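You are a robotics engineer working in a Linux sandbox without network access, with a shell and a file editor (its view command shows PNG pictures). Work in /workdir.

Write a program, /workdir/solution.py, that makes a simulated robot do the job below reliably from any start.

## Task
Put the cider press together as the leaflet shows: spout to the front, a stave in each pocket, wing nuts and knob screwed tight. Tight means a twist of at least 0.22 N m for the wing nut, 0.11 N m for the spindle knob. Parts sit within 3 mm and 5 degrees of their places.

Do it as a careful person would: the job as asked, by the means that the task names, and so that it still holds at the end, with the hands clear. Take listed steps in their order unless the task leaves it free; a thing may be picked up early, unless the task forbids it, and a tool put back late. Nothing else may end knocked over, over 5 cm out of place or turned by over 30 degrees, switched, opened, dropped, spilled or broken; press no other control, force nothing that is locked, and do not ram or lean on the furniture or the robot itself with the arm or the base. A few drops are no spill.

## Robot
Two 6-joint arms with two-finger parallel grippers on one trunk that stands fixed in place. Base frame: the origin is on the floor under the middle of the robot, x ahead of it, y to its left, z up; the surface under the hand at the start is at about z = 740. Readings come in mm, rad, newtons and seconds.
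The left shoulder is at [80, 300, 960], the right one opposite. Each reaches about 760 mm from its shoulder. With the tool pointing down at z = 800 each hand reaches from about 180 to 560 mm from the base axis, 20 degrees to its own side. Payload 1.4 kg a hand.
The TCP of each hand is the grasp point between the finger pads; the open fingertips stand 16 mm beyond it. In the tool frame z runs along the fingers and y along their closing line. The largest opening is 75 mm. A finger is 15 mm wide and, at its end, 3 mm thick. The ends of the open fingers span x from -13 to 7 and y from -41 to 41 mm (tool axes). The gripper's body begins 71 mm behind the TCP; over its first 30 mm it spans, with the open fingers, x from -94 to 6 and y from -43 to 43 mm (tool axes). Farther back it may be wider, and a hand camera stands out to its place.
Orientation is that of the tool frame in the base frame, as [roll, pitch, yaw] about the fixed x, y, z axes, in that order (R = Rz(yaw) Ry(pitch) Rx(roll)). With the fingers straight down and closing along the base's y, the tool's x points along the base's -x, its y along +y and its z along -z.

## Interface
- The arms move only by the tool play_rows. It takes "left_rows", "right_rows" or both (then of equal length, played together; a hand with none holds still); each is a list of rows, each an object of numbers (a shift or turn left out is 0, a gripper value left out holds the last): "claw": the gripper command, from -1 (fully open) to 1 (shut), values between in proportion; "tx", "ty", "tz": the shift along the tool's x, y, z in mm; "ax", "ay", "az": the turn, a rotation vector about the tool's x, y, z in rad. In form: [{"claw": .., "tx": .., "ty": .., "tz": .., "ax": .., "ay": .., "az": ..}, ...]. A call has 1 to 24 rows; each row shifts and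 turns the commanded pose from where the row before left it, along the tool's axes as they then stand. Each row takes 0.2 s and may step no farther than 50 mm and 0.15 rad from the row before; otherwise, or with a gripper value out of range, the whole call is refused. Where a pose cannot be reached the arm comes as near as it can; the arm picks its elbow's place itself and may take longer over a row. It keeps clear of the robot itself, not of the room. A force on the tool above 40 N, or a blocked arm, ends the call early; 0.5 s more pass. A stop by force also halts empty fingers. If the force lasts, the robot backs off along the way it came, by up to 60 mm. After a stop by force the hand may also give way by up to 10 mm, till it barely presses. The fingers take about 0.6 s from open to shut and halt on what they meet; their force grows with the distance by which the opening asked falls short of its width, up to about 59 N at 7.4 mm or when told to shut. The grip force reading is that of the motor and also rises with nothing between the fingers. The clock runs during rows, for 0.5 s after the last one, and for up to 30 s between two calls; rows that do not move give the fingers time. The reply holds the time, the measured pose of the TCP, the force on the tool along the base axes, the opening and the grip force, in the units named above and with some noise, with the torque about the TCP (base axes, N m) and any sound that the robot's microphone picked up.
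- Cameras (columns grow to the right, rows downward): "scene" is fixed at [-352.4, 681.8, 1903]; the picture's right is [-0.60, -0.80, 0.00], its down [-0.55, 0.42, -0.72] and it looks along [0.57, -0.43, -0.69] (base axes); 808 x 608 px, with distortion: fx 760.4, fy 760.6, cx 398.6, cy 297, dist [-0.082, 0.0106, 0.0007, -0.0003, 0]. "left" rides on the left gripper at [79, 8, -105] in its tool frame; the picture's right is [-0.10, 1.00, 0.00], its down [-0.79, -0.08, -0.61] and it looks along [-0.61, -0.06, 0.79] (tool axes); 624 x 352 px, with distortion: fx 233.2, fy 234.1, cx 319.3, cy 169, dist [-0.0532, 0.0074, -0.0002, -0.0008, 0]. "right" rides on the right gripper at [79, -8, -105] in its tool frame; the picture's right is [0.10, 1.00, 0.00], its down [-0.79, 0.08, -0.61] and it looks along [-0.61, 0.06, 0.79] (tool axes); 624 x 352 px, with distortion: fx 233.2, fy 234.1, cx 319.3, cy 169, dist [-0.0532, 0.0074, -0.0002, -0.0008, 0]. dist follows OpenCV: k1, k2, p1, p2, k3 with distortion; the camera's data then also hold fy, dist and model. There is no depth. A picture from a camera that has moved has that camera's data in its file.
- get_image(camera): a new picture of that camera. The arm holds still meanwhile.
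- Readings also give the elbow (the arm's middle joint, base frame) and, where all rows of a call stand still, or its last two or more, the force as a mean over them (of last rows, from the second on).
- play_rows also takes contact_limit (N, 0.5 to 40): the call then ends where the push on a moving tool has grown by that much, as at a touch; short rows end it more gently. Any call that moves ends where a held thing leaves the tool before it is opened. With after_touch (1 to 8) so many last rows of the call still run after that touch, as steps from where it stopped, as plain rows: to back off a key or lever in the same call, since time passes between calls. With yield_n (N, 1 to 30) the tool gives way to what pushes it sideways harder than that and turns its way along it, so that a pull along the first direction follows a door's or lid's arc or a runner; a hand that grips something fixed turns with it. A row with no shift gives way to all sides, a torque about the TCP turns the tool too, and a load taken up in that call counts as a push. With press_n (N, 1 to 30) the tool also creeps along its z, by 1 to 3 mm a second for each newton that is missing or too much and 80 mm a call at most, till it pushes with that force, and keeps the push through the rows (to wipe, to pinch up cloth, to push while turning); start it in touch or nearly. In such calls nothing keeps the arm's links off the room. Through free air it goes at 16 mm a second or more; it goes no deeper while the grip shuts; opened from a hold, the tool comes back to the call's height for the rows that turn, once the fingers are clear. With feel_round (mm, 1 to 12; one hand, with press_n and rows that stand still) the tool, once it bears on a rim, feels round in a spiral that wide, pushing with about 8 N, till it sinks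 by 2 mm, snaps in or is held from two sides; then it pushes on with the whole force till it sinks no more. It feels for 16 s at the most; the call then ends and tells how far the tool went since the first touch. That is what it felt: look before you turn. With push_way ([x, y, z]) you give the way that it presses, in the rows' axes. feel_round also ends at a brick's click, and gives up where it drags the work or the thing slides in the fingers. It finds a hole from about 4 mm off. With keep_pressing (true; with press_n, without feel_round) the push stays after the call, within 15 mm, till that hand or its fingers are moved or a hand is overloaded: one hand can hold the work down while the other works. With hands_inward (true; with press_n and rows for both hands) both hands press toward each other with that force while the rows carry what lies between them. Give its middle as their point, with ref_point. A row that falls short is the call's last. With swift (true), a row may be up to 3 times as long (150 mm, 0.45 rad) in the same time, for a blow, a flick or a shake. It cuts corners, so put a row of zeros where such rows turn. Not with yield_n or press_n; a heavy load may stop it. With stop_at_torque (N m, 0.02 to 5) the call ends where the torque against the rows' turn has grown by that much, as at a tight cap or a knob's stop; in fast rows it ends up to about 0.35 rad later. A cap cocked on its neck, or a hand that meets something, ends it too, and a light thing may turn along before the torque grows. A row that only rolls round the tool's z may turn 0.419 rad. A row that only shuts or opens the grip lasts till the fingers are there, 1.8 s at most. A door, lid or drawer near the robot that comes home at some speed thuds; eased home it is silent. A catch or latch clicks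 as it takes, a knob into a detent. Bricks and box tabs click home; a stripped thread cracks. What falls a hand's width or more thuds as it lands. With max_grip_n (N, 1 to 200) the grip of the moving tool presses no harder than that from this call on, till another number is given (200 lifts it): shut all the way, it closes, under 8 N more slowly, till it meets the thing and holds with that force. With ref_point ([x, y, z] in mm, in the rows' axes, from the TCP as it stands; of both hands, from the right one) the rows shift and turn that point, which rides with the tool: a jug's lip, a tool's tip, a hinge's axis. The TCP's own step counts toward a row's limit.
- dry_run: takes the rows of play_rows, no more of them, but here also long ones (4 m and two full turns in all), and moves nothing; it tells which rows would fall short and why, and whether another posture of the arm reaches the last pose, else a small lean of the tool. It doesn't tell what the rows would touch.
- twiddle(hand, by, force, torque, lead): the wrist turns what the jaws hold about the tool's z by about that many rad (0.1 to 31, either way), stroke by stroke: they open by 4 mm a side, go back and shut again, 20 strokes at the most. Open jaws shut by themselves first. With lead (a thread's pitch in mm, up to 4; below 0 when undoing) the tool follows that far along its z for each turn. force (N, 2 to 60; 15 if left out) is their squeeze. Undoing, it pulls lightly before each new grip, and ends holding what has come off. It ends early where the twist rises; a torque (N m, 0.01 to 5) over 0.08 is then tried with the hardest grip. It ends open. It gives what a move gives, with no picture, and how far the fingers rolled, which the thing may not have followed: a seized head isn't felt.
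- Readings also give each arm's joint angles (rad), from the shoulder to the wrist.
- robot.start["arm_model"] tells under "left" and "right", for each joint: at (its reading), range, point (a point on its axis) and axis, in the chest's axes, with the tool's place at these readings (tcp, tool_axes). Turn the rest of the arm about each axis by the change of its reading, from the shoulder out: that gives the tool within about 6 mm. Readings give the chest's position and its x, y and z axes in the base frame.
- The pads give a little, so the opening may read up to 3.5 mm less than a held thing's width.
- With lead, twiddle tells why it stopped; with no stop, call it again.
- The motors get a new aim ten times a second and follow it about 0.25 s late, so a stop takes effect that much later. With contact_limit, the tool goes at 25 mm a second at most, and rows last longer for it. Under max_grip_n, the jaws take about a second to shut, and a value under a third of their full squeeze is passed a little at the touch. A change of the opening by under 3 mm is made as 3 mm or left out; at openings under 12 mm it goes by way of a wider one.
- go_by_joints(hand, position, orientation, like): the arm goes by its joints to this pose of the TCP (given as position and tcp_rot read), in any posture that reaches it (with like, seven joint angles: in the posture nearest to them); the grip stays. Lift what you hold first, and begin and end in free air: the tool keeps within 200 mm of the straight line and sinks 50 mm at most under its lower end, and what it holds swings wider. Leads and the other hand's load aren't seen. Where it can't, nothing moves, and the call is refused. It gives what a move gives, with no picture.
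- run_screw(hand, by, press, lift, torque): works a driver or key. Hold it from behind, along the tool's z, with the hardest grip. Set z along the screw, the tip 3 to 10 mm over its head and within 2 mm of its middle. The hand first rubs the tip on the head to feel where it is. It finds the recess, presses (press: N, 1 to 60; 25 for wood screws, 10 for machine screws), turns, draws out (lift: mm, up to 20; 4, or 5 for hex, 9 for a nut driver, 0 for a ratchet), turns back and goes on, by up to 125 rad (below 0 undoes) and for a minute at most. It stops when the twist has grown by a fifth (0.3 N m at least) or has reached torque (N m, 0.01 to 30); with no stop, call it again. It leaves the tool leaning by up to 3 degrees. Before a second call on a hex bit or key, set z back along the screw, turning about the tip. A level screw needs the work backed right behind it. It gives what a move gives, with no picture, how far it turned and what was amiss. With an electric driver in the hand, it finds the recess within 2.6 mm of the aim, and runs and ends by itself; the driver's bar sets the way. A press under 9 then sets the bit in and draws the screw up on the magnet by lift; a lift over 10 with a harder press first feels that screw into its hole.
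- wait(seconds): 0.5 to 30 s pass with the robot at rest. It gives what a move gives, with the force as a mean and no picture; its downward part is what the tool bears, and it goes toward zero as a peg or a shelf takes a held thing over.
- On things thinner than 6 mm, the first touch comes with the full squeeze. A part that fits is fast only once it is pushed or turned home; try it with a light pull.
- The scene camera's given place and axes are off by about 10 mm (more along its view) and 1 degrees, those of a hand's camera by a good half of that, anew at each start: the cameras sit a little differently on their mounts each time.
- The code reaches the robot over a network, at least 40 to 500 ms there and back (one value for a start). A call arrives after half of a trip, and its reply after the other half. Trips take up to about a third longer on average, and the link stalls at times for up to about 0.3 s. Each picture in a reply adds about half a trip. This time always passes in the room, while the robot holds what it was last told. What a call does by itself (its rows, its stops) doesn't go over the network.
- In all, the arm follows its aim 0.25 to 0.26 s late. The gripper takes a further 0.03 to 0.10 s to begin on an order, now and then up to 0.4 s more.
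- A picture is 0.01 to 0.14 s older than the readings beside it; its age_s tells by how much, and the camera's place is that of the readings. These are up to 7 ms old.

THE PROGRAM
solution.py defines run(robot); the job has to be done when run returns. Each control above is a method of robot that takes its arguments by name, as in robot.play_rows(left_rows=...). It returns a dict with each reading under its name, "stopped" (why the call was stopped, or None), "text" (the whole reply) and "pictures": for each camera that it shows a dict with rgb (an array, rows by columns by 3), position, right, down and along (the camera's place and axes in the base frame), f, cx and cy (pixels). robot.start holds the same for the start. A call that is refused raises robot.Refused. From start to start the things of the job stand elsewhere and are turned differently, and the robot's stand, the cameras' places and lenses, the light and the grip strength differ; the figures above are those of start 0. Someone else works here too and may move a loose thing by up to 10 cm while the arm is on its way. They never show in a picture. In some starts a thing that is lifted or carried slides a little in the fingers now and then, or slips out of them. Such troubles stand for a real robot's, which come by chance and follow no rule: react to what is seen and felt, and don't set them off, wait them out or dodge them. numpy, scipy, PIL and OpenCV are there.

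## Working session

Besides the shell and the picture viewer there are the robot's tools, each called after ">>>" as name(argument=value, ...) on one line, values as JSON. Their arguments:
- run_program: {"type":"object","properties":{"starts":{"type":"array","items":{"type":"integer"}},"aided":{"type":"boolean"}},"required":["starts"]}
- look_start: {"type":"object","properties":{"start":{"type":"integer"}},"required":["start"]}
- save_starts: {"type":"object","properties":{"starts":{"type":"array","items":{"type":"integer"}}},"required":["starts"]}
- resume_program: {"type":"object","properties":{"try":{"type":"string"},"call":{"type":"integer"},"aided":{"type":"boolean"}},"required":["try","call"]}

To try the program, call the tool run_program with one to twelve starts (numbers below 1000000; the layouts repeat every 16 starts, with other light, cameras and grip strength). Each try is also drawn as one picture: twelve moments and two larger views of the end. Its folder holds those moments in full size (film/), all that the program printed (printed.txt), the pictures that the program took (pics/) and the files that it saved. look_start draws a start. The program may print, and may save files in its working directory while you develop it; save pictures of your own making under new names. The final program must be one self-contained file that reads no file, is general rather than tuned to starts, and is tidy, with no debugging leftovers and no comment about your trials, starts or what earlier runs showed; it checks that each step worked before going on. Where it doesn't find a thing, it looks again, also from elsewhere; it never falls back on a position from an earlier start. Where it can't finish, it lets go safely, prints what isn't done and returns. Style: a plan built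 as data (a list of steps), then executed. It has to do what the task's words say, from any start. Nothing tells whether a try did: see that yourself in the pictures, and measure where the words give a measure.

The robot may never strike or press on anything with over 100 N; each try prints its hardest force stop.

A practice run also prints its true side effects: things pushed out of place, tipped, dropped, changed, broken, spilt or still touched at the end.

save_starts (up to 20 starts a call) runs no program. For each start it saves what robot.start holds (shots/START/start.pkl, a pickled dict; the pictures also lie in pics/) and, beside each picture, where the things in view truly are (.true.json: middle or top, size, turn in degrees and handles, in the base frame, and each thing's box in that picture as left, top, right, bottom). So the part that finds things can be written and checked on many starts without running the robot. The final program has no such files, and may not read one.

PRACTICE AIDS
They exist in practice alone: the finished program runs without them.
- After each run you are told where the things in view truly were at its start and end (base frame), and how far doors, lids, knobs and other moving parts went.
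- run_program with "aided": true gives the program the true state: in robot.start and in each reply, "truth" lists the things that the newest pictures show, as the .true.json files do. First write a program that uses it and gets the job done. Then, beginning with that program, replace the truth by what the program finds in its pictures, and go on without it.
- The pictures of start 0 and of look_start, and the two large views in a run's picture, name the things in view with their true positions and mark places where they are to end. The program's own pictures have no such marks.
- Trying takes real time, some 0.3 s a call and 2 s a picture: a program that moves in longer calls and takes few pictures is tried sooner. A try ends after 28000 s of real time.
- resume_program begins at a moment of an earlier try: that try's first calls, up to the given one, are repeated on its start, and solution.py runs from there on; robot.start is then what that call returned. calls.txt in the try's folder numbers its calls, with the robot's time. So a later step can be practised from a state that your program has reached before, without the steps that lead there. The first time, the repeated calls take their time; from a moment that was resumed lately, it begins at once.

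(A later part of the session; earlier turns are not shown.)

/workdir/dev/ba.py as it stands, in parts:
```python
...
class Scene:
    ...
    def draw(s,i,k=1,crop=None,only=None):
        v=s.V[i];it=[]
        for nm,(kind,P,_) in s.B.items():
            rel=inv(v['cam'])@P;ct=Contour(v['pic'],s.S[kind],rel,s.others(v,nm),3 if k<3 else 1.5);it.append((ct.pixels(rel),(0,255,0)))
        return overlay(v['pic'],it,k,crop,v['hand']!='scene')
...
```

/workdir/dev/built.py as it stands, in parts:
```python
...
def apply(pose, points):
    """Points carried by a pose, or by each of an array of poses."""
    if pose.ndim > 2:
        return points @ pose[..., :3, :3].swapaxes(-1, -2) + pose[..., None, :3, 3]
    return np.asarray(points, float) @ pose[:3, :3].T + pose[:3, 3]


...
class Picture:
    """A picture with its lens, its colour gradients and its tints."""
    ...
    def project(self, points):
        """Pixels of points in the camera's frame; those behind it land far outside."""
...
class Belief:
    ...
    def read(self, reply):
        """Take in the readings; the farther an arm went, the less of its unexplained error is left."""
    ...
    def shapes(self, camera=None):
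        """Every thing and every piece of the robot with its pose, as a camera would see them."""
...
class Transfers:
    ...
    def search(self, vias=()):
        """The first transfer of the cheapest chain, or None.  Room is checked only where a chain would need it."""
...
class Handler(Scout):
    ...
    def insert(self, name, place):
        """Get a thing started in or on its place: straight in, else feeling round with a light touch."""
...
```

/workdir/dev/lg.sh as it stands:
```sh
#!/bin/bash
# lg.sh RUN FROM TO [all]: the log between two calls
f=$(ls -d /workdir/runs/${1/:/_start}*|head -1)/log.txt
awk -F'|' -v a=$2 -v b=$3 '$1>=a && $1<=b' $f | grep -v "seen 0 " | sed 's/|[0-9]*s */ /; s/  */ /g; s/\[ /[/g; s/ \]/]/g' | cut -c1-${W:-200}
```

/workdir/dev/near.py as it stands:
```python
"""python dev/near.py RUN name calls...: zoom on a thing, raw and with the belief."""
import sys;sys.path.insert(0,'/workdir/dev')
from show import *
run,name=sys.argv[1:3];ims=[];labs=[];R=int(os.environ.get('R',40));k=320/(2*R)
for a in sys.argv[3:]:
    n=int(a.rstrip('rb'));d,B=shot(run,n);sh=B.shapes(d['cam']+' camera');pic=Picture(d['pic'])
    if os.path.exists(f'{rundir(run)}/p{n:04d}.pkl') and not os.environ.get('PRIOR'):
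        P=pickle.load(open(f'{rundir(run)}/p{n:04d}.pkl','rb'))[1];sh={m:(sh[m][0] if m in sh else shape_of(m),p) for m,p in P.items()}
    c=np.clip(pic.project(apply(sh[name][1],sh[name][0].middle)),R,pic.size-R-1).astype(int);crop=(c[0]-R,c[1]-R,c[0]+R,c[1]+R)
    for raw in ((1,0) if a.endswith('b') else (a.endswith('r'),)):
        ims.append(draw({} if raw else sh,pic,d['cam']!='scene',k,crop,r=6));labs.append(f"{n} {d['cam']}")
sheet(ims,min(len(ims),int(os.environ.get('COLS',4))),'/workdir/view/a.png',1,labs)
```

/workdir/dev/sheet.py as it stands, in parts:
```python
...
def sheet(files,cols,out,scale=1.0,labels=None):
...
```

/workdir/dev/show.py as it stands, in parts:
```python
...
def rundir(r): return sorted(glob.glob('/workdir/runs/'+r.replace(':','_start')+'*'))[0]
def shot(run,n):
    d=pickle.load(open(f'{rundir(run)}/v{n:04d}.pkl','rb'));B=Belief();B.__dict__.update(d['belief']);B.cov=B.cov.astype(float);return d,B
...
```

```bash
cd /workdir; cat > dev/t82.py <<'E'
"""The last sight of each nut and the knob, and the last twists."""
import sys,re;sys.path.insert(0,'/workdir/dev')
from show import *
ims=[];labs=[];R=32;k=150/(2*R)
for run in sys.argv[1:]:
    L=open(rundir(run)+'/log.txt').read().split('\n');cks=[int(l.split('|')[0]) for l in L if 'CHECKPOINT' in l];out=[]
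    tw=[(int(l.split('|')[0]),float(l.split('twist')[1].split()[0])) for l in L if ' twist ' in l]
    groups=[];
    for n,t in tw:
        if groups and n-groups[-1][-1][0]<40: groups[-1].append((n,t))
        else: groups.append([(n,t)])
    for g in groups:
        last=g[-1][0];m=next(((int(l.split('|')[0]),re.search(r'(nut \d|knob)',l).group(1),l) for l in L if re.search(r'(nut \d|knob) (ok|NO)',l) and int(l.split('|')[0])>last),None)
        if not m: continue
        n,name,l=m;d,B=shot(run,n);sh=B.shapes(d['cam']+' camera');pic=Picture(d['pic'])
        c=np.clip(pic.project(apply(sh[name][1],sh[name][0].middle*.5)),R,pic.size-R-1).astype(int)
        ims.append(draw({},pic,True,k,(c[0]-R,c[1]-R,c[0]+R,c[1]+R),r=6));labs.append(f"{run[4:]} {name}")
        out.append(f"{name} z{B.local[name][2,3]:.1f} {[t for _,t in g[-3:]]}")
    print(run,*out,sep=' | ')
sheet(ims,min(len(ims),9),'/workdir/view/a.png',1,labs)
E
python dev/t82.py 052:148 052:149 052:150 052:151 052:152 052:154 052:156; W=170 dev/lg.sh 052:152 341 400 | grep -vE "(ok|NO) sup|lag" | head -50
```

```text
052:148 | nut 1 z204.5 [2.62, 3.74, 0.8] | nut 2 z204.6 [2.16, 2.74, 3.47] | knob z94.6 [4.24, 4.35, 2.98]
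052:149 | nut 2 z204.5 [3.63, 3.12, 1.7] | nut 1 z204.3 [0.41, 0.82, 1.07] | nut 2 z205.0 [-0.44, 0.94, 3.53]
052:150 | nut 2 z204.7 [1.38, 1.58, 2.76] | nut 1 z204.6 [4.28, 3.03, 3.88] | nut 2 z204.4 [7.82, 1.43, 4.17]
052:151 | nut 1 z204.2 [1.09, 0.68, 1.35] | nut 2 z204.6 [0.48, 0.38, 0.87] | knob z94.1 [0.01, 0.6, 0.52]
052:152 | nut 1 z204.4 [0.01, 0.97, 0.67] | nut 2 z205.1 [1.6, 0.63, 1.3] | nut 1 z204.4 [2.39, 2.71, 3.02]
052:154 | nut 1 z204.6 [1.46, 1.88, 2.54] | nut 2 z204.2 [0.05, 0.86, 0.76] | knob z93.9 [3.05, 0.65, 0.78]
052:156 | nut 2 z204.8 [0.33, 1.33, 0.73] | nut 1 z202.2 [0.54, 0.72, 0.56] | nut 2 z204.7 [2.85, -0.06, 0.68]
341 wait 0 {'seconds': 0.5} l [434.9 92.2 916.8] F[-0.4 -0.5 -0.2] T[0.03, -0.02, 0.03] w26.0 r [379.1 60.8 859.4] F[-0.4 -1.4 0.3] T[0.04, 0.01, 0.01] w75.0
341 CHECKPOINT 10 rss 558 cpu 230
341 FETCH hoop left w 13.7 tilt 10 at [563. 357.9 739.9]
341 travel left
342 play 24 l [532.9 300.5 859.2] F[-5.1 -0.6 0.] T[-0.01, 0.08, 0.0] w23.0
343 play 4 l [539.8 300.8 816.6] F[-1. -0.4 0.7] T[0.03, 0.03, 0.01] w23.0
345 play 4 l [543. 301.6 789.2] F[-0.9 0.3 0.4] T[-0.05, -0.03, -0.01] w23.0
347 play 3 l [546.1 300.6 768.1] F[-2.6 0. 1.2] T[0.01, 0.06, -0.03] w23.0
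348 play 1 l [546.1 300.2 767.8] F[-1.2 -0.3 0.7] T[0.01, -0.06, 0.0] w23.0
349 play 2 l [546. 300.3 767.7] F[-1.2 -0.3 -0.9] T[0.03, 0.01, 0.05] w23.0
350 play 2 l [543.3 300.8 764.9] F[5.2 0.7 -1.] T[0.06, 0.08, 0.01] w23.0
351 play 2 l [545.3 300.7 767.3] F[-1.6 -0.1 0.9] T[-0.03, 0.0, -0.02] w23.0
352 play 1 l [545.3 300.2 767.3] F[-1.2 -0.2 0.6] T[-0.15, 0.07, 0.01] w12.9
353 play 4 l [546.4 299.3 785.5] F[-1.8 0.6 -4.3] T[-0.18, 0.01, -0.01] w12.9
354 hold hoop left True [0.8 0.2 0.4] [-0.1 0.1 2.1]
354 PUT hoop pan [0. 0. 97.] yaw -60 tilt 10 drop 11
355 play 24 r [314.9 -343. 1082.4] F[-1.6 1.5 -4.] T[-0.07, -0.08, -0.05] w75.0
356 play 4 r [295.5 -348.1 1088.9] F[-0.5 -0.2 -0.8] T[-0.02, -0.03, -0.02] w75.0
356 travel left
357 play 24 l [409.1 102.7 979.3] F[-1. 0.9 -1.9] T[-0.03, 0.13, 0.05] w12.9
358 play 6 l [434. 85.9 926.1] F[-1.2 0.6 -3.2] T[-0.06, 0.16, 0.0] w12.9
359 hold hoop left True [0.3 -0.2 -0.6] [-0.1 0.3 -0.]
360 play 4 l [431.6 84.4 902.8] F[0.8 0.1 -2.] T[0.0, 0.18, -0.02] w12.9
361 hold hoop left True [0.4 -0.4 -1.2] [-0.1 0.6 -0.2]
362 play 24 r [402.6 -125.3 916.1] F[-3.8 1.3 0.5] T[-0.09, -0.01, -0.04] w75.0
363 play 6 r [401.6 -93.7 896.7] F[0.4 -0.3 -0.4] T[-0.02, 0.0, -0.02] w75.0
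364 hold hoop right True [0.4 -0.3 -0.4] [-0.2 0.6 -0.2]
365 play 1 l [431.8 83.4 901.6] F[1.2 -0.1 -2.] T[-0.04, 0.18, 0.0] w12.9
366 play 7 l [431.1 83.3 892.5] F[-5.1 3.8 -4.5] T[-0.01, 0.09, 0.01] w12.9
366 off hoop [-0.7 -0.2 0.8] [0.1 -0.1 -0.1]
366 off hoop [-0.7 -0.2 0.8] [0.1 -0.1 -0.1]
367 hold hoop right True [0.1 -0.3 -0.4] [-0.2 0.5 -0.2]
367 off hoop [-0.4 -0.2 0.9] [0. -0.1 -0.1]
367 off hoop [-0.1 -0.5 0.9] [0. -0.1 -0.1]
368 play 2 l [428.9 83.8 890.3] F[0.7 -0.1 -0.1] T[0.03, 0.04, 0.02] w38.9
369 play 6 l [429.5 87.9 941.6] F[-0.3 -0.1 -0.3] T[0.02, -0.02, 0.02] w38.9
370 off hoop [-1.7 -2.7 -10.7] [-0.1 -0.1 0.8]
370 INSPECT hoop
371 play 22 l [461.2 79.6 989.8] F[-1.3 0. -1.4] T[0.01, -0.02, 0.0] w74.8
372 INSPECT hoop
373 play 24 l [410.9 137.7 930.9] F[-1. 0.8 -0.7] T[-0.01, -0.02, -0.01] w74.8
374 play 6 l [407.3 137.1 923.] F[1.1 0.1 -0.3] T[0.03, 0.0, 0.02] w74.8
375 ADJUST hoop left tilt 20 at [-3.7 -0.1 86.5] strays 1.82
375 travel left
376 play 16 l [427.7 75.9 930.2] F[-0.9 -0.4 0.1] T[0.01, 0.01, -0.02] w23.0
378 play 4 l [430.4 72.1 901.9] F[-0.2 0.1 0.4] T[0.01, 0.0, -0.04] w23.0
380 play 3 l [433.9 68.3 889.6] F[-0.5 -0.2 3.2] T[0.07, 0.02, 0.02] w23.0
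381 play 2 l [434.6 67.8 888.7] F[-1.3 1.6 6.5] T[0.06, -0.04, 0.05] w23.0
382 play 2 l [435. 67.5 888.6] F[-0.4 0. 7.] T[0.13, -0.04, 0.0] w23.0
382 MISHAP the hand is held back on its way to the hoop
```

View /workdir/view/a.png

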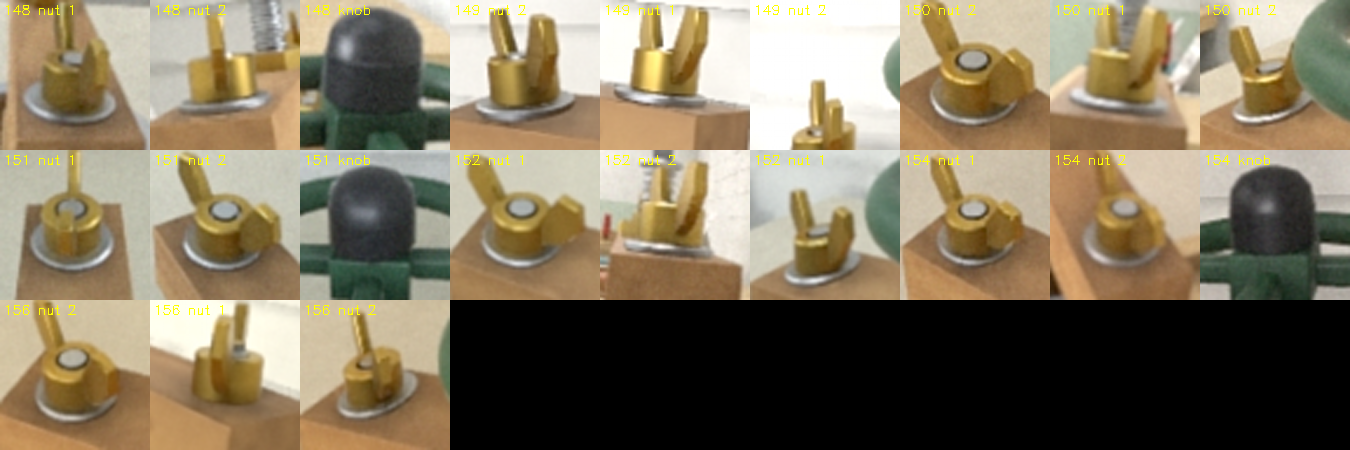

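```bash
cd /workdir; cat > dev/t83.py <<'E'
"""Twists estimated and torques read while tightening."""
import sys,re,glob
for d in sys.argv[1:]:
  for f in sorted(glob.glob(f'runs/{d}*/log.txt')):
    L=[re.sub(' +',' ',l) for l in open(f)];out='';last=-99
    for k,l in enumerate(L):
        if ' twist ' in l:
            n=int(l.split('|')[0]);T=eval(re.search(r'T(\[[^\]]*\])',L[k-1]).group(1))
            out+=('\n   %d:'%n if n>last+40 else ' |' if n>last+1 else '')+' %.2f/%.1f'%(T[2],float(l.split('twist')[1].split()[0]));last=n
    print(f.split('/')[1],out)
E
python dev/t83.py 052
```

```text
052_start148 
   731: 0.22/3.8 0.26/1.9 0.20/4.0 | 0.44/2.6 0.66/3.7 0.53/0.8
   1011: 0.12/-1.9 | 0.34/3.2 0.35/2.8 0.17/3.9 | 0.32/2.2 0.33/2.7 0.25/3.5
   1228: 0.00/1.0 0.12/0.6 0.13/0.5 | 0.26/4.2 0.29/4.3 0.46/3.0
052_start149 
   784: 0.14/-3.8 0.51/-0.3 0.35/1.0 0.41/1.5 | 0.16/3.6 0.05/3.1 0.06/1.7
   1015: 0.21/0.3 0.24/0.0 0.36/0.4 0.56/0.7 0.53/0.7 | 0.29/0.6 0.25/0.5 0.20/0.3 0.16/-0.1 0.12/0.0 0.07/0.3 -0.08/-0.2 -0.05/-0.2 0.46/0.4 0.62/0.8 0.82/1.1
   1290: 0.19/0.3 0.17/0.5 0.14/0.6 | 0.21/-0.4 0.65/0.9 0.61/3.5
052_start150 
   725: 0.23/2.3 | 0.40/1.2 0.38/0.2 0.38/0.9 | 0.46/1.4 0.87/1.6 0.89/2.8
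   962: 0.24/1.5 0.27/2.8 0.20/7.0 | 0.34/4.3 0.72/3.0 0.91/3.9
   1155: 0.09/-0.8 | 0.07/0.2 0.15/0.4 0.21/1.9 | 0.34/7.8 0.28/1.4 0.24/4.2
052_start151 
   671: 0.20/1.0 0.28/1.8 0.29/1.9 | 0.26/1.1 0.45/0.7 0.41/1.4
   876: 0.25/2.0 0.26/1.5 0.36/2.0 | 0.41/0.5 0.62/0.3 0.64/0.5 0.75/0.4 0.87/0.9
   1070: 0.15/0.6 0.13/0.6 0.15/0.9 | 0.22/-0.3 0.49/0.6 0.32/-1.0 0.53/-0.4 0.14/-1.2 0.23/-0.3 0.51/-0.4 0.61/0.0 0.79/0.6 0.64/0.5
052_start152 
   745: 0.18/2.0 0.26/1.5 | 0.42/2.0 0.22/1.6 0.31/2.1 | 0.42/-2.0 0.89/-0.2 0.77/-0.4 1.00/0.1 1.15/0.3 1.10/0.0 1.31/1.0 1.38/0.7
   951: 0.38/1.4 0.23/-0.8 | 0.20/2.9 -0.08/6.7 0.28/1.9 | 0.28/1.6 0.53/0.6 0.64/1.3
   1186: 0.10/1.2 0.13/-0.4 0.36/2.9 | 0.20/2.4 0.28/2.7 0.33/3.0
052_start154 
   696: 0.18/-0.3 0.29/-0.6 0.45/-0.0 | 0.56/1.4 0.93/1.6 0.86/1.9 | 0.45/1.5 0.73/1.9 1.07/2.5
   847: 0.23/2.3 0.26/2.2 0.42/3.3 | 0.34/-0.6 0.53/-0.4 0.56/-0.1 0.69/0.0 0.75/0.1 0.80/0.1 1.07/0.9 1.17/0.8
   1057: 0.16/-0.1 0.24/0.7 0.29/0.4 | 0.13/3.0 0.30/0.7 0.32/0.8
052_start156 
   634: 0.29/2.2 | 0.25/1.3 0.44/0.8 0.51/0.2 | 0.50/0.3 0.66/1.3 0.77/0.7
   924: 0.19/0.5 0.34/0.7 0.42/1.0 | 0.28/0.5 0.27/0.7 0.26/0.6
   1102: 0.10/0.4 0.10/-0.6 0.23/0.2 0.04/-0.1 0.33/0.3 0.27/0.1 0.23/0.3 0.22/0.2 0.50/0.3 | 0.07/2.9 0.18/-0.1 0.29/0.7
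```

```bash
cd /workdir; python - <<'E'
import re,glob,numpy as np
for f in sorted(glob.glob('runs/05[12]*/log.txt')):
    v={'0.22':[],'0.11':[]}
    for l in open(f):
        m=re.search(r"stop_at_torque': ([\d.]+)",l)
        if m and 'stopped' not in l: v[m.group(1)].append(eval(re.search(r'T(\[[^\]]*\])',l).group(1))[2])
    print(f.split('/')[1],*['%s n%d mean %.2f sd %.2f max %.2f'%(k,len(x),np.mean(x),np.std(x),max(x)) for k,x in v.items() if x])
E
W=130 dev/lg.sh 052:152 382 539 | grep -E "MISHAP|ADJUST|TRUED|FETCH|PUT|INSPECT|off |slid|CHECK" | head -70
```

```text
051_start132
051_start133 0.22 n45 mean 0.04 sd 0.03 max 0.10
051_start135
051_start140
051_start141 0.22 n37 mean 0.03 sd 0.05 max 0.10 0.11 n16 mean 0.01 sd 0.05 max 0.12
051_start143 0.22 n26 mean 0.03 sd 0.03 max 0.08 0.11 n16 mean 0.02 sd 0.03 max 0.06
051_start144 0.22 n35 mean 0.03 sd 0.03 max 0.09 0.11 n15 mean 0.02 sd 0.03 max 0.06
051_start145 0.22 n36 mean 0.04 sd 0.02 max 0.09 0.11 n15 mean 0.01 sd 0.03 max 0.07
052_start148 0.22 n34 mean 0.02 sd 0.03 max 0.11 0.11 n18 mean 0.04 sd 0.03 max 0.11
052_start149 0.22 n47 mean 0.03 sd 0.03 max 0.07 0.11 n17 mean 0.00 sd 0.03 max 0.06
052_start150 0.22 n45 mean 0.04 sd 0.03 max 0.12 0.11 n14 mean 0.02 sd 0.03 max 0.07
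052_start151 0.22 n33 mean 0.05 sd 0.03 max 0.12 0.11 n14 mean -0.00 sd 0.03 max 0.04
052_start152 0.22 n33 mean 0.04 sd 0.03 max 0.09 0.11 n15 mean 0.02 sd 0.04 max 0.11
052_start154 0.22 n34 mean 0.04 sd 0.03 max 0.09 0.11 n15 mean 0.02 sd 0.03 max 0.08
052_start156 0.22 n41 mean 0.04 sd 0.02 max 0.09 0.11 n16 mean 0.02 sd 0.03 max 0.08
382 MISHAP the hand is held back on its way to the hoop
383 INSPECT hoop
385 INSPECT hoop
388 ADJUST hoop left tilt 20 at [-3.3 -0.5 86.9] strays 1.76
405 slide [2.2 -2.5 -0.]
412 slid [-0.2 -0.3 -1.5]
413 slide [0.1 -0.2 -0.]
419 slid [0.1 0. -0.5]
422 INSPECT hoop
425 INSPECT hoop
428 TRUED hoop [-0.4 1.1 113.2] [-0.5 2.3 87.4] yaw 30.4
429 CHECKPOINT 11 rss 558 cpu 265
429 FETCH plate left w 29.6 tilt 20 at [477.2 556.1 740.1]
439 PUT plate pan [0. 0. 21.8] yaw -75 tilt 20 drop 0
450 off plate [0.2 0.1 76.3] [-0.2 -0.2 0.1]
450 off plate [0.2 0.1 76.3] [-0.2 -0.2 0.1]
451 off plate [-1.3 0.7 39.3] [-0.1 0. 0.3]
451 off plate [-1.3 0.7 39.3] [-0.1 0. 0.3]
452 off plate [-0.4 -0.1 24.2] [0.1 -0.1 0.3]
452 off plate [-0.4 -0.1 24.2] [0.1 -0.1 0.3]
453 off plate [-0.7 0. 10.7] [0.1 -0. 0.3]
453 off plate [-0.7 0. 10.7] [0.1 -0. 0.3]
454 off plate [-0.6 -0.2 0.7] [0.1 -0. 0.3]
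455 off plate [-1.4 -0.8 1.3] [-0.2 0.2 0.4]
455 off plate [-1. -1. 1.3] [-0.2 0.2 0.4]
460 off plate [0.3 0.7 0.] [0.4 -0.6 -0.4]
460 INSPECT plate
463 TRUED plate [0.2 -1.1 47.6] [0.2 -0. 21.7] yaw 14.9
463 INSPECT hoop
465 INSPECT hoop
467 ADJUST hoop left tilt 20 at [-0.4 2.1 87.3] strays 1.01
477 slide [0.6 -2.6 -0.]
484 slid [0.3 -0.6 -0.4]
485 slide [0.1 -1.7 -0.]
493 slid [0.2 -0.6 -0.2]
496 INSPECT hoop
499 INSPECT hoop
502 ADJUST hoop left tilt 19 at [-0.3 2.2 87.3] strays 1.06
512 slide [1.1 -2. -0.]
524 slid [-0.3 -2.1 -0.3]
525 slide [0.4 -1.3 -0.]
532 slid [0.5 -0.4 -0.5]
535 INSPECT hoop
538 TRUED hoop [-0.5 -0.8 113.2] [-0.6 0.3 87.4] yaw 28.0
539 CHECKPOINT 12 rss 558 cpu 293
539 FETCH yoke left w 33.6 tilt 45 at [712. 159.8 739.4]
```

```bash
cd /workdir; W=130 dev/lg.sh 052:150 448 510 | grep -vE "(ok|NO) sup|lag" | tail -42; python dev/near.py 052:152 "hoop" 377b 379b
```

```text
477 off plate [0.5 2.3 1.1] [-0. -0. -0.2]
478 hold plate right True [0.3 -0.1 -1.1] [-0.2 -0.2 -0.]
478 off plate [-0.1 2.1 1.3] [-0.1 0.2 -0.2]
478 off plate [0.4 1.9 1.3] [-0.1 0.2 -0.2]
479 play 2 l [496.2 94.4 887.2] F[0. 0. -1.1] T[0.04, -0.04, 0.01] w29.2
480 play 2 l [496. 94.9 887.4] F[0.4 -0.7 -1.9] T[0.01, -0.05, 0.0] w29.2
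481 play 2 l [496.2 95.8 887.2] F[1.6 -1.9 -1.7] T[0.07, -0.03, 0.0] w29.2
482 play 2 l [494.8 95.9 887.5] F[1. -1.3 -0.9] T[0.01, -0.01, -0.01] w29.2
483 play 2 l [494.2 94.5 886.5] F[-1. 1.6 1.3] T[0.02, 0.01, -0.04] w29.2
484 play 2 l [494.7 94.6 887.2] F[-0.5 1.5 -0.3] T[-0.03, 0.0, -0.01] w59.1
485 play 6 l [490.5 103.4 934.7] F[0.4 -0.6 0.2] T[0.02, -0.02, 0.0] w59.1
486 off plate [-0.6 0.4 0.] [0.3 -0.7 -0.2]
486 INSPECT plate
487 play 24 l [469.4 124.6 973.9] F[-7.8 1.3 -2.4] T[0.05, -0.03, -0.01] w75.1
488 play 11 l [494.2 128.7 955.1] F[0. -0.1 1.] T[0.02, 0.02, 0.0] w75.1
489 TRUED plate [0.5 -0.3 47.5] [0.7 0.7 21.7] yaw -1.3
489 INSPECT hoop
490 play 24 l [470.9 137.6 1001.2] F[3.9 -1. 1.2] T[-0.07, 0.03, 0.04] w75.1
491 play 6 l [477.9 135.9 1008.6] F[-0.6 -0.4 -1.1] T[-0.02, 0.01, -0.01] w75.1
492 INSPECT hoop
493 play 24 l [464.3 116.8 1005.3] F[4.9 -1.3 1.5] T[0.07, 0.02, 0.01] w75.1
494 play 10 l [482.9 126.8 1002.] F[1.3 -0.4 0.3] T[0.0, 0.01, -0.01] w75.1
495 ADJUST hoop left tilt 20 at [-0.2 2.2 86.5] strays 1.05
496 play 24 r [309.2 -343.6 1086.5] F[2.2 0.7 2.] T[0.0, 0.01, -0.09] w74.8
497 play 3 r [294.3 -350.1 1089.3] F[-0.4 0.8 -1.3] T[-0.01, 0.0, 0.01] w74.8
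497 travel left
498 play 24 l [430.2 83.6 942.9] F[4.3 -3. 1.3] T[-0.02, 0.06, -0.03] w22.4
499 play 10 l [438.5 74.9 931.7] F[0.8 0.1 -0.6] T[0.02, 0.04, 0.01] w22.4
501 play 4 l [439.2 64.8 905.7] F[0.3 -0.2 0.6] T[-0.03, 0.02, -0.01] w22.4
503 play 3 l [442.6 62.3 890.7] F[-1.8 1.7 4.1] T[0.01, 0.03, -0.03] w22.4
504 play 2 l [443.3 63.3 890.1] F[-4.7 3. 4.6] T[0.03, -0.02, -0.01] w22.4
505 play 2 l [444.1 63.5 889.8] F[-0.6 0.1 7.4] T[0.09, 0.04, -0.02] w22.4
505 MISHAP the hand is held back on its way to the hoop
506 play 6 l [439.1 72. 932.6] F[-1.1 0. -0.8] T[0.0, -0.03, 0.07] w22.4
506 INSPECT hoop
507 play 24 l [384.9 119.3 980.1] F[1.4 -1.1 1.] T[0.02, 0.01, -0.01] w74.8
508 play 6 l [387.2 129.6 985.2] F[0.6 0.2 -0.3] T[-0.04, -0.01, 0.0] w74.8
509 TRUED hoop [-0.7 -0.1 112.7] [-0.4 1. 86.9] yaw 17.5
510 wait 0 {'seconds': 0.5} l [387.2 129.6 985.2] F[0.1 0.4 0.] T[-0.02, -0.02, 0.0] w74.8 r [293.7 -350.3 1090.1] F[0.7 -0.3 0.] 
510 CHECKPOINT 12 rss 543 cpu 305
510 FETCH yoke left w 25.5 tilt 15 at [448.8 565.8 756.9]
510 travel left
```

View /workdir/view/a.png

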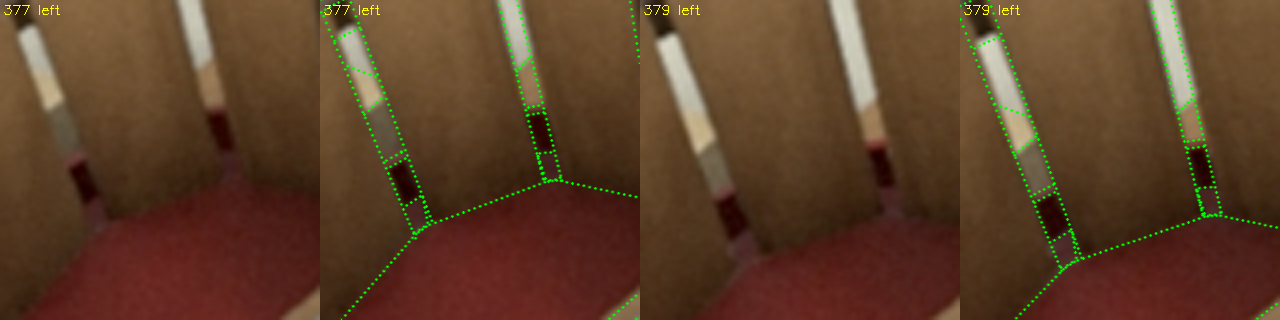

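```bash
cd /workdir; grep -n "torque" src/*.py | grep -v joint_torques | cut -c1-170; grep -n "joint_twists\|self.short\|\.short" src/*.py | cut -c1-150; cat src/f_belief.py
```

```text
src/a_geom.py:212:    """The torques (N m) that a force at a point of the tool's frame puts on the joints."""
src/f_belief.py:94:        twists, torques = joint_twists(frames), np.zeros(6)
src/f_belief.py:97:            torques[:link + 1] += weight / 1000 * (x * twists[4] - y * twists[3] - twists[2])[:link + 1]
src/f_belief.py:98:        return np.c_[np.eye(6), np.diag(torques)[:, 1:5], np.diag(self.play[hand])[:, [0, 4]]]
src/j_plan.py:12:# The torque (N m) that the wrist bears with ease; under much more it lags so far that the arm counts as blocked.
src/l_arms.py:109:        """The torque (N m) with which the last move left the tool pressing clockwise about a frame's z."""
src/m_steps.py:6:Step = collections.namedtuple("Step", "name on seats yaws entry drops torque trued", defaults=((0,), 0.0, ()))
src/m_steps.py:28:    return [Place(step.on, seat @ stand(0, 0, drop, yaw), step.entry - drop + HOVER, drop, 0.8 * (step.torque > 0),
src/n_look.py:150:                      for z in ((0, step.entry - 2) if step.torque else (0,))
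src/p_screw.py:38:    def screw_down(self, name, seat, torque):
src/p_screw.py:76:                tight = (not swing(headings[-1], stop_at_torque=torque)
src/p_screw.py:77:                         and self.tighten(hand, axis(), torque, headings[-1] - heading()))
src/p_screw.py:91:    def tighten(self, hand, axis, torque, room):
src/p_screw.py:97:            if len(twists) > 2 and np.mean(twists[-3:]) > 2 * torque + 0.05:
src/q_job.py:88:        free, seats, above = self.free_seats[step.name], self.next_seats(step), step.entry + 1 if step.torque else 2.5
src/q_job.py:96:        if step.torque:
src/q_job.py:97:            self.screw_down(name, seat, step.torque)
src/a_geom.py:205:def joint_twists(frames):
src/f_belief.py:94:        twists, torques = joint_twists(frames), np.zeros(6)
src/f_belief.py:111:            slopes = np.c_[joint_twists(frames) @ terms, adjoint(shift(*shoulder(hand)))[:, :5]]
src/l_arms.py:68:        self.short = joints[-1] - belief.joints[hand]
src/l_arms.py:70:            lost = hand in self.adrift and np.abs(self.short).max() > TRACKING
src/l_arms.py:81:        short, weights = self.short, self.belief.weights
src/l_arms.py:98:        if done and not self.belief.children(hand) and np.abs(self.short).max() > TRACKING:
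src/l_arms.py:110:        twists = adjoint(inv(axis)) @ joint_twists(self.belief.arm(hand)[0])
src/l_arms.py:111:        return -np.linalg.solve(twists.T, self.short / SOFTNESS)[5]
# ---------------------------------------------------------------- what is believed to be where

# An arm's errors: joint offsets, sag of joints 2 to 5 per N m, play of joints 1 and 5, shift and lean of its foot.
ERROR_MEAN = np.r_[np.zeros(6), np.array([0.03, 0.03, 0.45, 0.45, -0.08, -0.05]) * DEG, 0, 0, 0, 0, -0.5 * DEG]
ERROR_DOUBT = np.r_[np.array([1, 1.3, 1.3, 2.5, 2.5, 2.5, 0.04, 0.08, 0.25, 0.3, 0.06, 0.05]) * DEG,
                    20, 20, 20, 0.7 * DEG, 0.7 * DEG]
LINK_WEIGHTS = ((1, (0, 0, 130), 14.7), (2, (-55, 0, 130), 9.8), (3, (0, 0, 40), 3.9), (4, (0, 0, 20), 3.9),
                (5, (10, 0, 75), 6.9))
UNEXPLAINED = spread(0.55, 0.14)
FIT_FLOOR, FIT_TRUST = spread(0.12, 0.12), 0.2


class Belief:
    """A Kalman filter over the arms' errors and a tree of poses: hands, cameras and things.

    Each pose is kept in its parent's frame, with its error as a small step in its own axes.
    """

    def __init__(self):
        self.cov, self.slots = np.zeros((0, 0)), {}
        self.local, self.parent, self.tools = {}, {}, {}
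        self.errors = {hand: ERROR_MEAN.copy() for hand in HANDS}
        self.play = {hand: np.zeros(6) for hand in HANDS}
        self.weights = dict(WEIGHTS)
        self.joints, self.opening = {}, {}
        self.table, self.table_tints = np.array([(200.0, 900.0), (-600.0, 700.0)]), {}

    def begin(self, reply, scene):
        for hand in HANDS:
            self.grow(hand + " errors", np.diag(ERROR_DOUBT ** 2))
            self.add(hand, None, np.eye(4), UNEXPLAINED)
            self.add(hand + " camera", hand, camera_mount(hand), spread((3, 3.3, 7), 0.35))
            self.joints[hand] = joints_for(hand, tool_read(reply, hand))
        self.read(reply)
        for hand in HANDS:
            self.pin(hand, None, tool_read(reply, hand), spread(3, 1000))
        axes, _, back = np.linalg.svd(np.c_[scene["right"], scene["down"], scene["along"]])
        self.add("scene camera", None, frame(axes @ back, scene["position"]), spread((8, 8, 16), 0.9))

    def grow(self, name, cov):
        old = len(self.cov)
        self.slots.setdefault(name, slice(old, old + len(cov)))
        self.cov = np.pad(self.cov, (0, max(0, self.slots[name].stop - old)))
        self.cov[self.slots[name]] = self.cov[:, self.slots[name]] = 0
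        self.cov[self.slots[name], self.slots[name]] = cov

    def add(self, name, parent, local, cov):
        self.grow(name, cov)
        self.parent[name], self.local[name] = parent, local

    def forget(self, name):
        for child in self.children(name):
            self.hang(child, None)
        self.local.pop(name, None)
        self.parent.pop(name, None)

    def lose(self, name):
        """Nothing is known of a thing but over which spot it last was; it is kept out of the way, under the table."""
        self.local[name] = moved(self.local[name], (TABLE - 200 - self.middle(name)[2]) * UP)

    def is_lost(self, name):
        return name not in self.local or self.middle(name)[2] < TABLE - 100

    def things(self):
        return [name for name in self.local if kind_of(name) in SHAPES]

    def children(self, parent):
        return [name for name in self.things() if self.parent[name] == parent]

    def read(self, reply):
        """Take in the readings; the farther an arm went, the less of its unexplained error is left."""
        for hand in HANDS:
            joints, slot = joints_for(hand, tool_read(reply, hand)), self.slots[hand]
            went = joints - self.joints[hand]
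            kept = math.exp(-length(went) / 0.25 - 0.15 * min(length(went) / 0.008, 1))
            self.local[hand] = step_of(six_of(self.local[hand]) * kept)
            self.cov[slot] *= kept
            self.cov[:, slot] *= kept
            self.cov[slot, slot] += (1 - kept ** 2) * UNEXPLAINED
            self.play[hand] = np.clip(self.play[hand] + went / (0.1 * DEG), -1, 1)
            self.joints[hand], self.opening[hand] = joints, reply[hand + "_grip_width"]
        self.tools = {}

    def load(self, hand):
        """The weight that a hand carries, and where it acts in the tool's frame."""
        for name in self.children(hand) if self.opening[hand] > EMPTY else ():
            return self.weights[kind_of(name)], apply(self.local[name], shape_of(name).middle * UP * 0.8)
        return 0.0, np.zeros(3)

    def joint_terms(self, hand, joints):
        """How the first twelve errors turn the joints (6 by 12)."""
        frames = links(hand, joints)
        weight, centre = self.load(hand)
        twists, torques = joint_twists(frames), np.zeros(6)
        for link, centre, weight in (*LINK_WEIGHTS, (6, centre, weight)):
            x, y, _ = apply(frames[link], centre)
            torques[:link + 1] += weight / 1000 * (x * twists[4] - y * twists[3] - twists[2])[:link + 1]
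        return np.c_[np.eye(6), np.diag(torques)[:, 1:5], np.diag(self.play[hand])[:, [0, 4]]]

    def foot(self, hand):
        errors, at = self.errors[hand], shift(*shoulder(hand))
        return at @ step_of(np.r_[errors[12:], 0]) @ inv(at)

    def arm(self, hand):
        """The true frames of an arm's links and tool, and how the tool moves with the arm's errors."""
        if hand not in self.tools:
            joints, errors = self.joints[hand], self.errors[hand]
            terms, lost = self.joint_terms(hand, joints), lengthwise(joints)
            foot = moved(self.foot(hand), -lost @ errors[12:15])
            frames = [foot @ f for f in links(hand, joints + terms @ errors[:12])]
            slopes = np.c_[joint_twists(frames) @ terms, adjoint(shift(*shoulder(hand)))[:, :5]]
            slopes[:3, 12:15] -= lost
            self.tools[hand] = frames, slopes
        return self.tools[hand]

    def joints_to_read(self, hand, poses):
        """Roughly what the joints read when the tool truly is at a pose, or at each of many."""
        terms = self.joint_terms(hand, self.joints[hand])
        return joints_for(hand, inv(self.foot(hand)) @ poses @ inv(self.local[hand])) - terms @ self.errors[hand][:12]

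    def links_at(self, hand, joints):
        """Roughly the true frames of the links at other readings."""
        terms, foot = self.joint_terms(hand, joints if joints.ndim == 1 else self.joints[hand]), self.foot(hand)
        return [foot @ f for f in links(hand, joints + terms @ self.errors[hand][:12])]

    def spare_reach(self, hand, joints):
        """How much farther than at such readings an arm could truly reach."""
        bend = joints[..., 2] - FOREARM_BEND
        along = (turn(2, joints[..., 0]) @ turn(1, joints[..., 1] + bend / 2))[..., :3, 2]
        return 514 - 516 * np.cos(bend / 2) - 0.42 * np.maximum(along @ self.errors[hand][12:15], 0)

    def reading_for(self, hand, pose):
        """What the tool reads when it truly is at a pose."""
        errors, joints = self.errors[hand], self.joints_to_read(hand, pose)
        for _ in range(3):
            foot = moved(self.foot(hand), -lengthwise(np.maximum(joints, (-PI, -PI, 0.45, 0, 0, 0))) @ errors[12:15])
            joints = joints_for(hand, inv(foot) @ pose @ inv(self.local[hand])) - self.joint_terms(hand, joints) @ errors[:12]
        return links(hand, joints)[-1]

    def pose(self, name):
        if name is None:
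            return np.eye(4)
        return (self.arm(name)[0][-1] if name in HANDS else self.pose(self.parent[name])) @ self.local[name]

    def middle(self, name):
        return apply(self.pose(name), shape_of(name).middle)

    def slopes(self, name):
        """How a pose moves, as a twist in the base frame, with each number of the state."""
        if name is None:
            return np.zeros((6, len(self.cov)))
        out = self.slopes(self.parent[name])
        out[:, self.slots[name]] += adjoint(self.pose(name))
        if name in HANDS:
            out[:, self.slots[name + " errors"]] = self.arm(name)[1]
        return out

    def relation(self, name, origin):
        """A pose in the frame of another, how it moves with the state, and its covariance."""
        pose = self.pose(name)
        slopes = adjoint(inv(pose)) @ (self.slopes(name) - self.slopes(origin))
        return inv(self.pose(origin)) @ pose, slopes, slopes @ self.cov @ slopes.T

    def learn(self, slopes, info, pull):
        """The Kalman update, for a measurement given by its information and its pull."""
        gain = self.cov @ slopes.T @ np.linalg.inv(np.eye(6) + info @ slopes @ self.cov @ slopes.T)
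        change = gain @ pull
        self.cov -= gain @ info @ slopes @ self.cov
        self.cov = (self.cov + self.cov.T) / 2
        for name in self.local:
            self.local[name] = self.local[name] @ step_of(change[self.slots[name]])
        for hand in HANDS:
            if hand in self.local:
                self.errors[hand] += change[self.slots[hand + " errors"]]
        self.tools = {}

    def pin(self, name, origin, measured, cov):
        """Learn that a pose, in the frame of another, is about as given."""
        pose, slopes, _ = self.relation(name, origin)
        info = np.linalg.inv(cov)
        self.learn(slopes, info, info @ six_of(inv(pose) @ measured))

    def accept(self, fit, slopes, cov):
        floor = FIT_TRUST * np.linalg.inv(np.eye(6) + FIT_TRUST * fit.info @ FIT_FLOOR)
        pull = (fit.info + np.linalg.inv(cov + spread(0.02, 0.01))) @ fit.offset
        self.learn(slopes, floor @ fit.info, floor @ pull)

    def hang(self, name, parent):
        """From now on a thing rides with another parent."""
        pose, slopes, cov = self.relation(name, parent)
        slot, row = self.slots[name], slopes @ self.cov
        self.cov[slot], self.cov[:, slot] = row, row.T
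        self.cov[slot, slot] = cov
        self.parent[name], self.local[name], self.tools = parent, pose, {}

    def own_axes(self, name, cov, axes):
        """A covariance given in the axes of some pose, in those of a thing."""
        into = adjoint(inv(self.pose(name)) @ axes)
        return into @ cov @ into.T

    def loosen(self, name, cov, axes=None):
        """A thing may have moved in its parent's frame; cov is in its own axes, or in those of the pose given."""
        self.cov[self.slots[name], self.slots[name]] += cov if axes is None else self.own_axes(name, cov, axes)

    def clashes(self, name, pose):
        """Whether a thing at a pose would lie deep in another, just where one of its kind is, or off its hand's pads."""
        if (hand := self.parent.get(name)) in HANDS:
            pads = PAD + np.outer((-0.5, 0.5), (0, self.opening[hand], 0))
            if shape_of(name).distances(apply(inv(pose) @ self.pose(hand), pads)).max() > 10:
                return True
        points, middle = apply(pose, shape_of(name).cloud()), apply(pose, shape_of(name).middle)
        return any((shape_of(other).distances(apply(inv(self.pose(other)), points)) < -3).mean() > 0.15
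                   or kind_of(other) == kind_of(name) and length(self.middle(other) - middle) < 12
                   for other in self.things() if other != name)

    def shapes(self, camera=None):
        """Every thing and every piece of the robot with its pose, as a camera would see them."""
        out = {name: (shape_of(name), self.pose(name)) for name in self.things()}
        out["trunk"] = TRUNK, np.eye(4)
        for hand in HANDS:
            own = camera == hand + " camera"
            out[hand] = gripper_shape(round(self.opening[hand]), 1.0 if own else 2.0), self.pose(hand)
            if not own:
                out.update({(hand, link): (shape, self.arm(hand)[0][link]) for link, shape in LIMBS.items()})
        back = inv(self.pose(camera))
        return {name: (shape, back @ pose) for name, (shape, pose) in out.items()}
```

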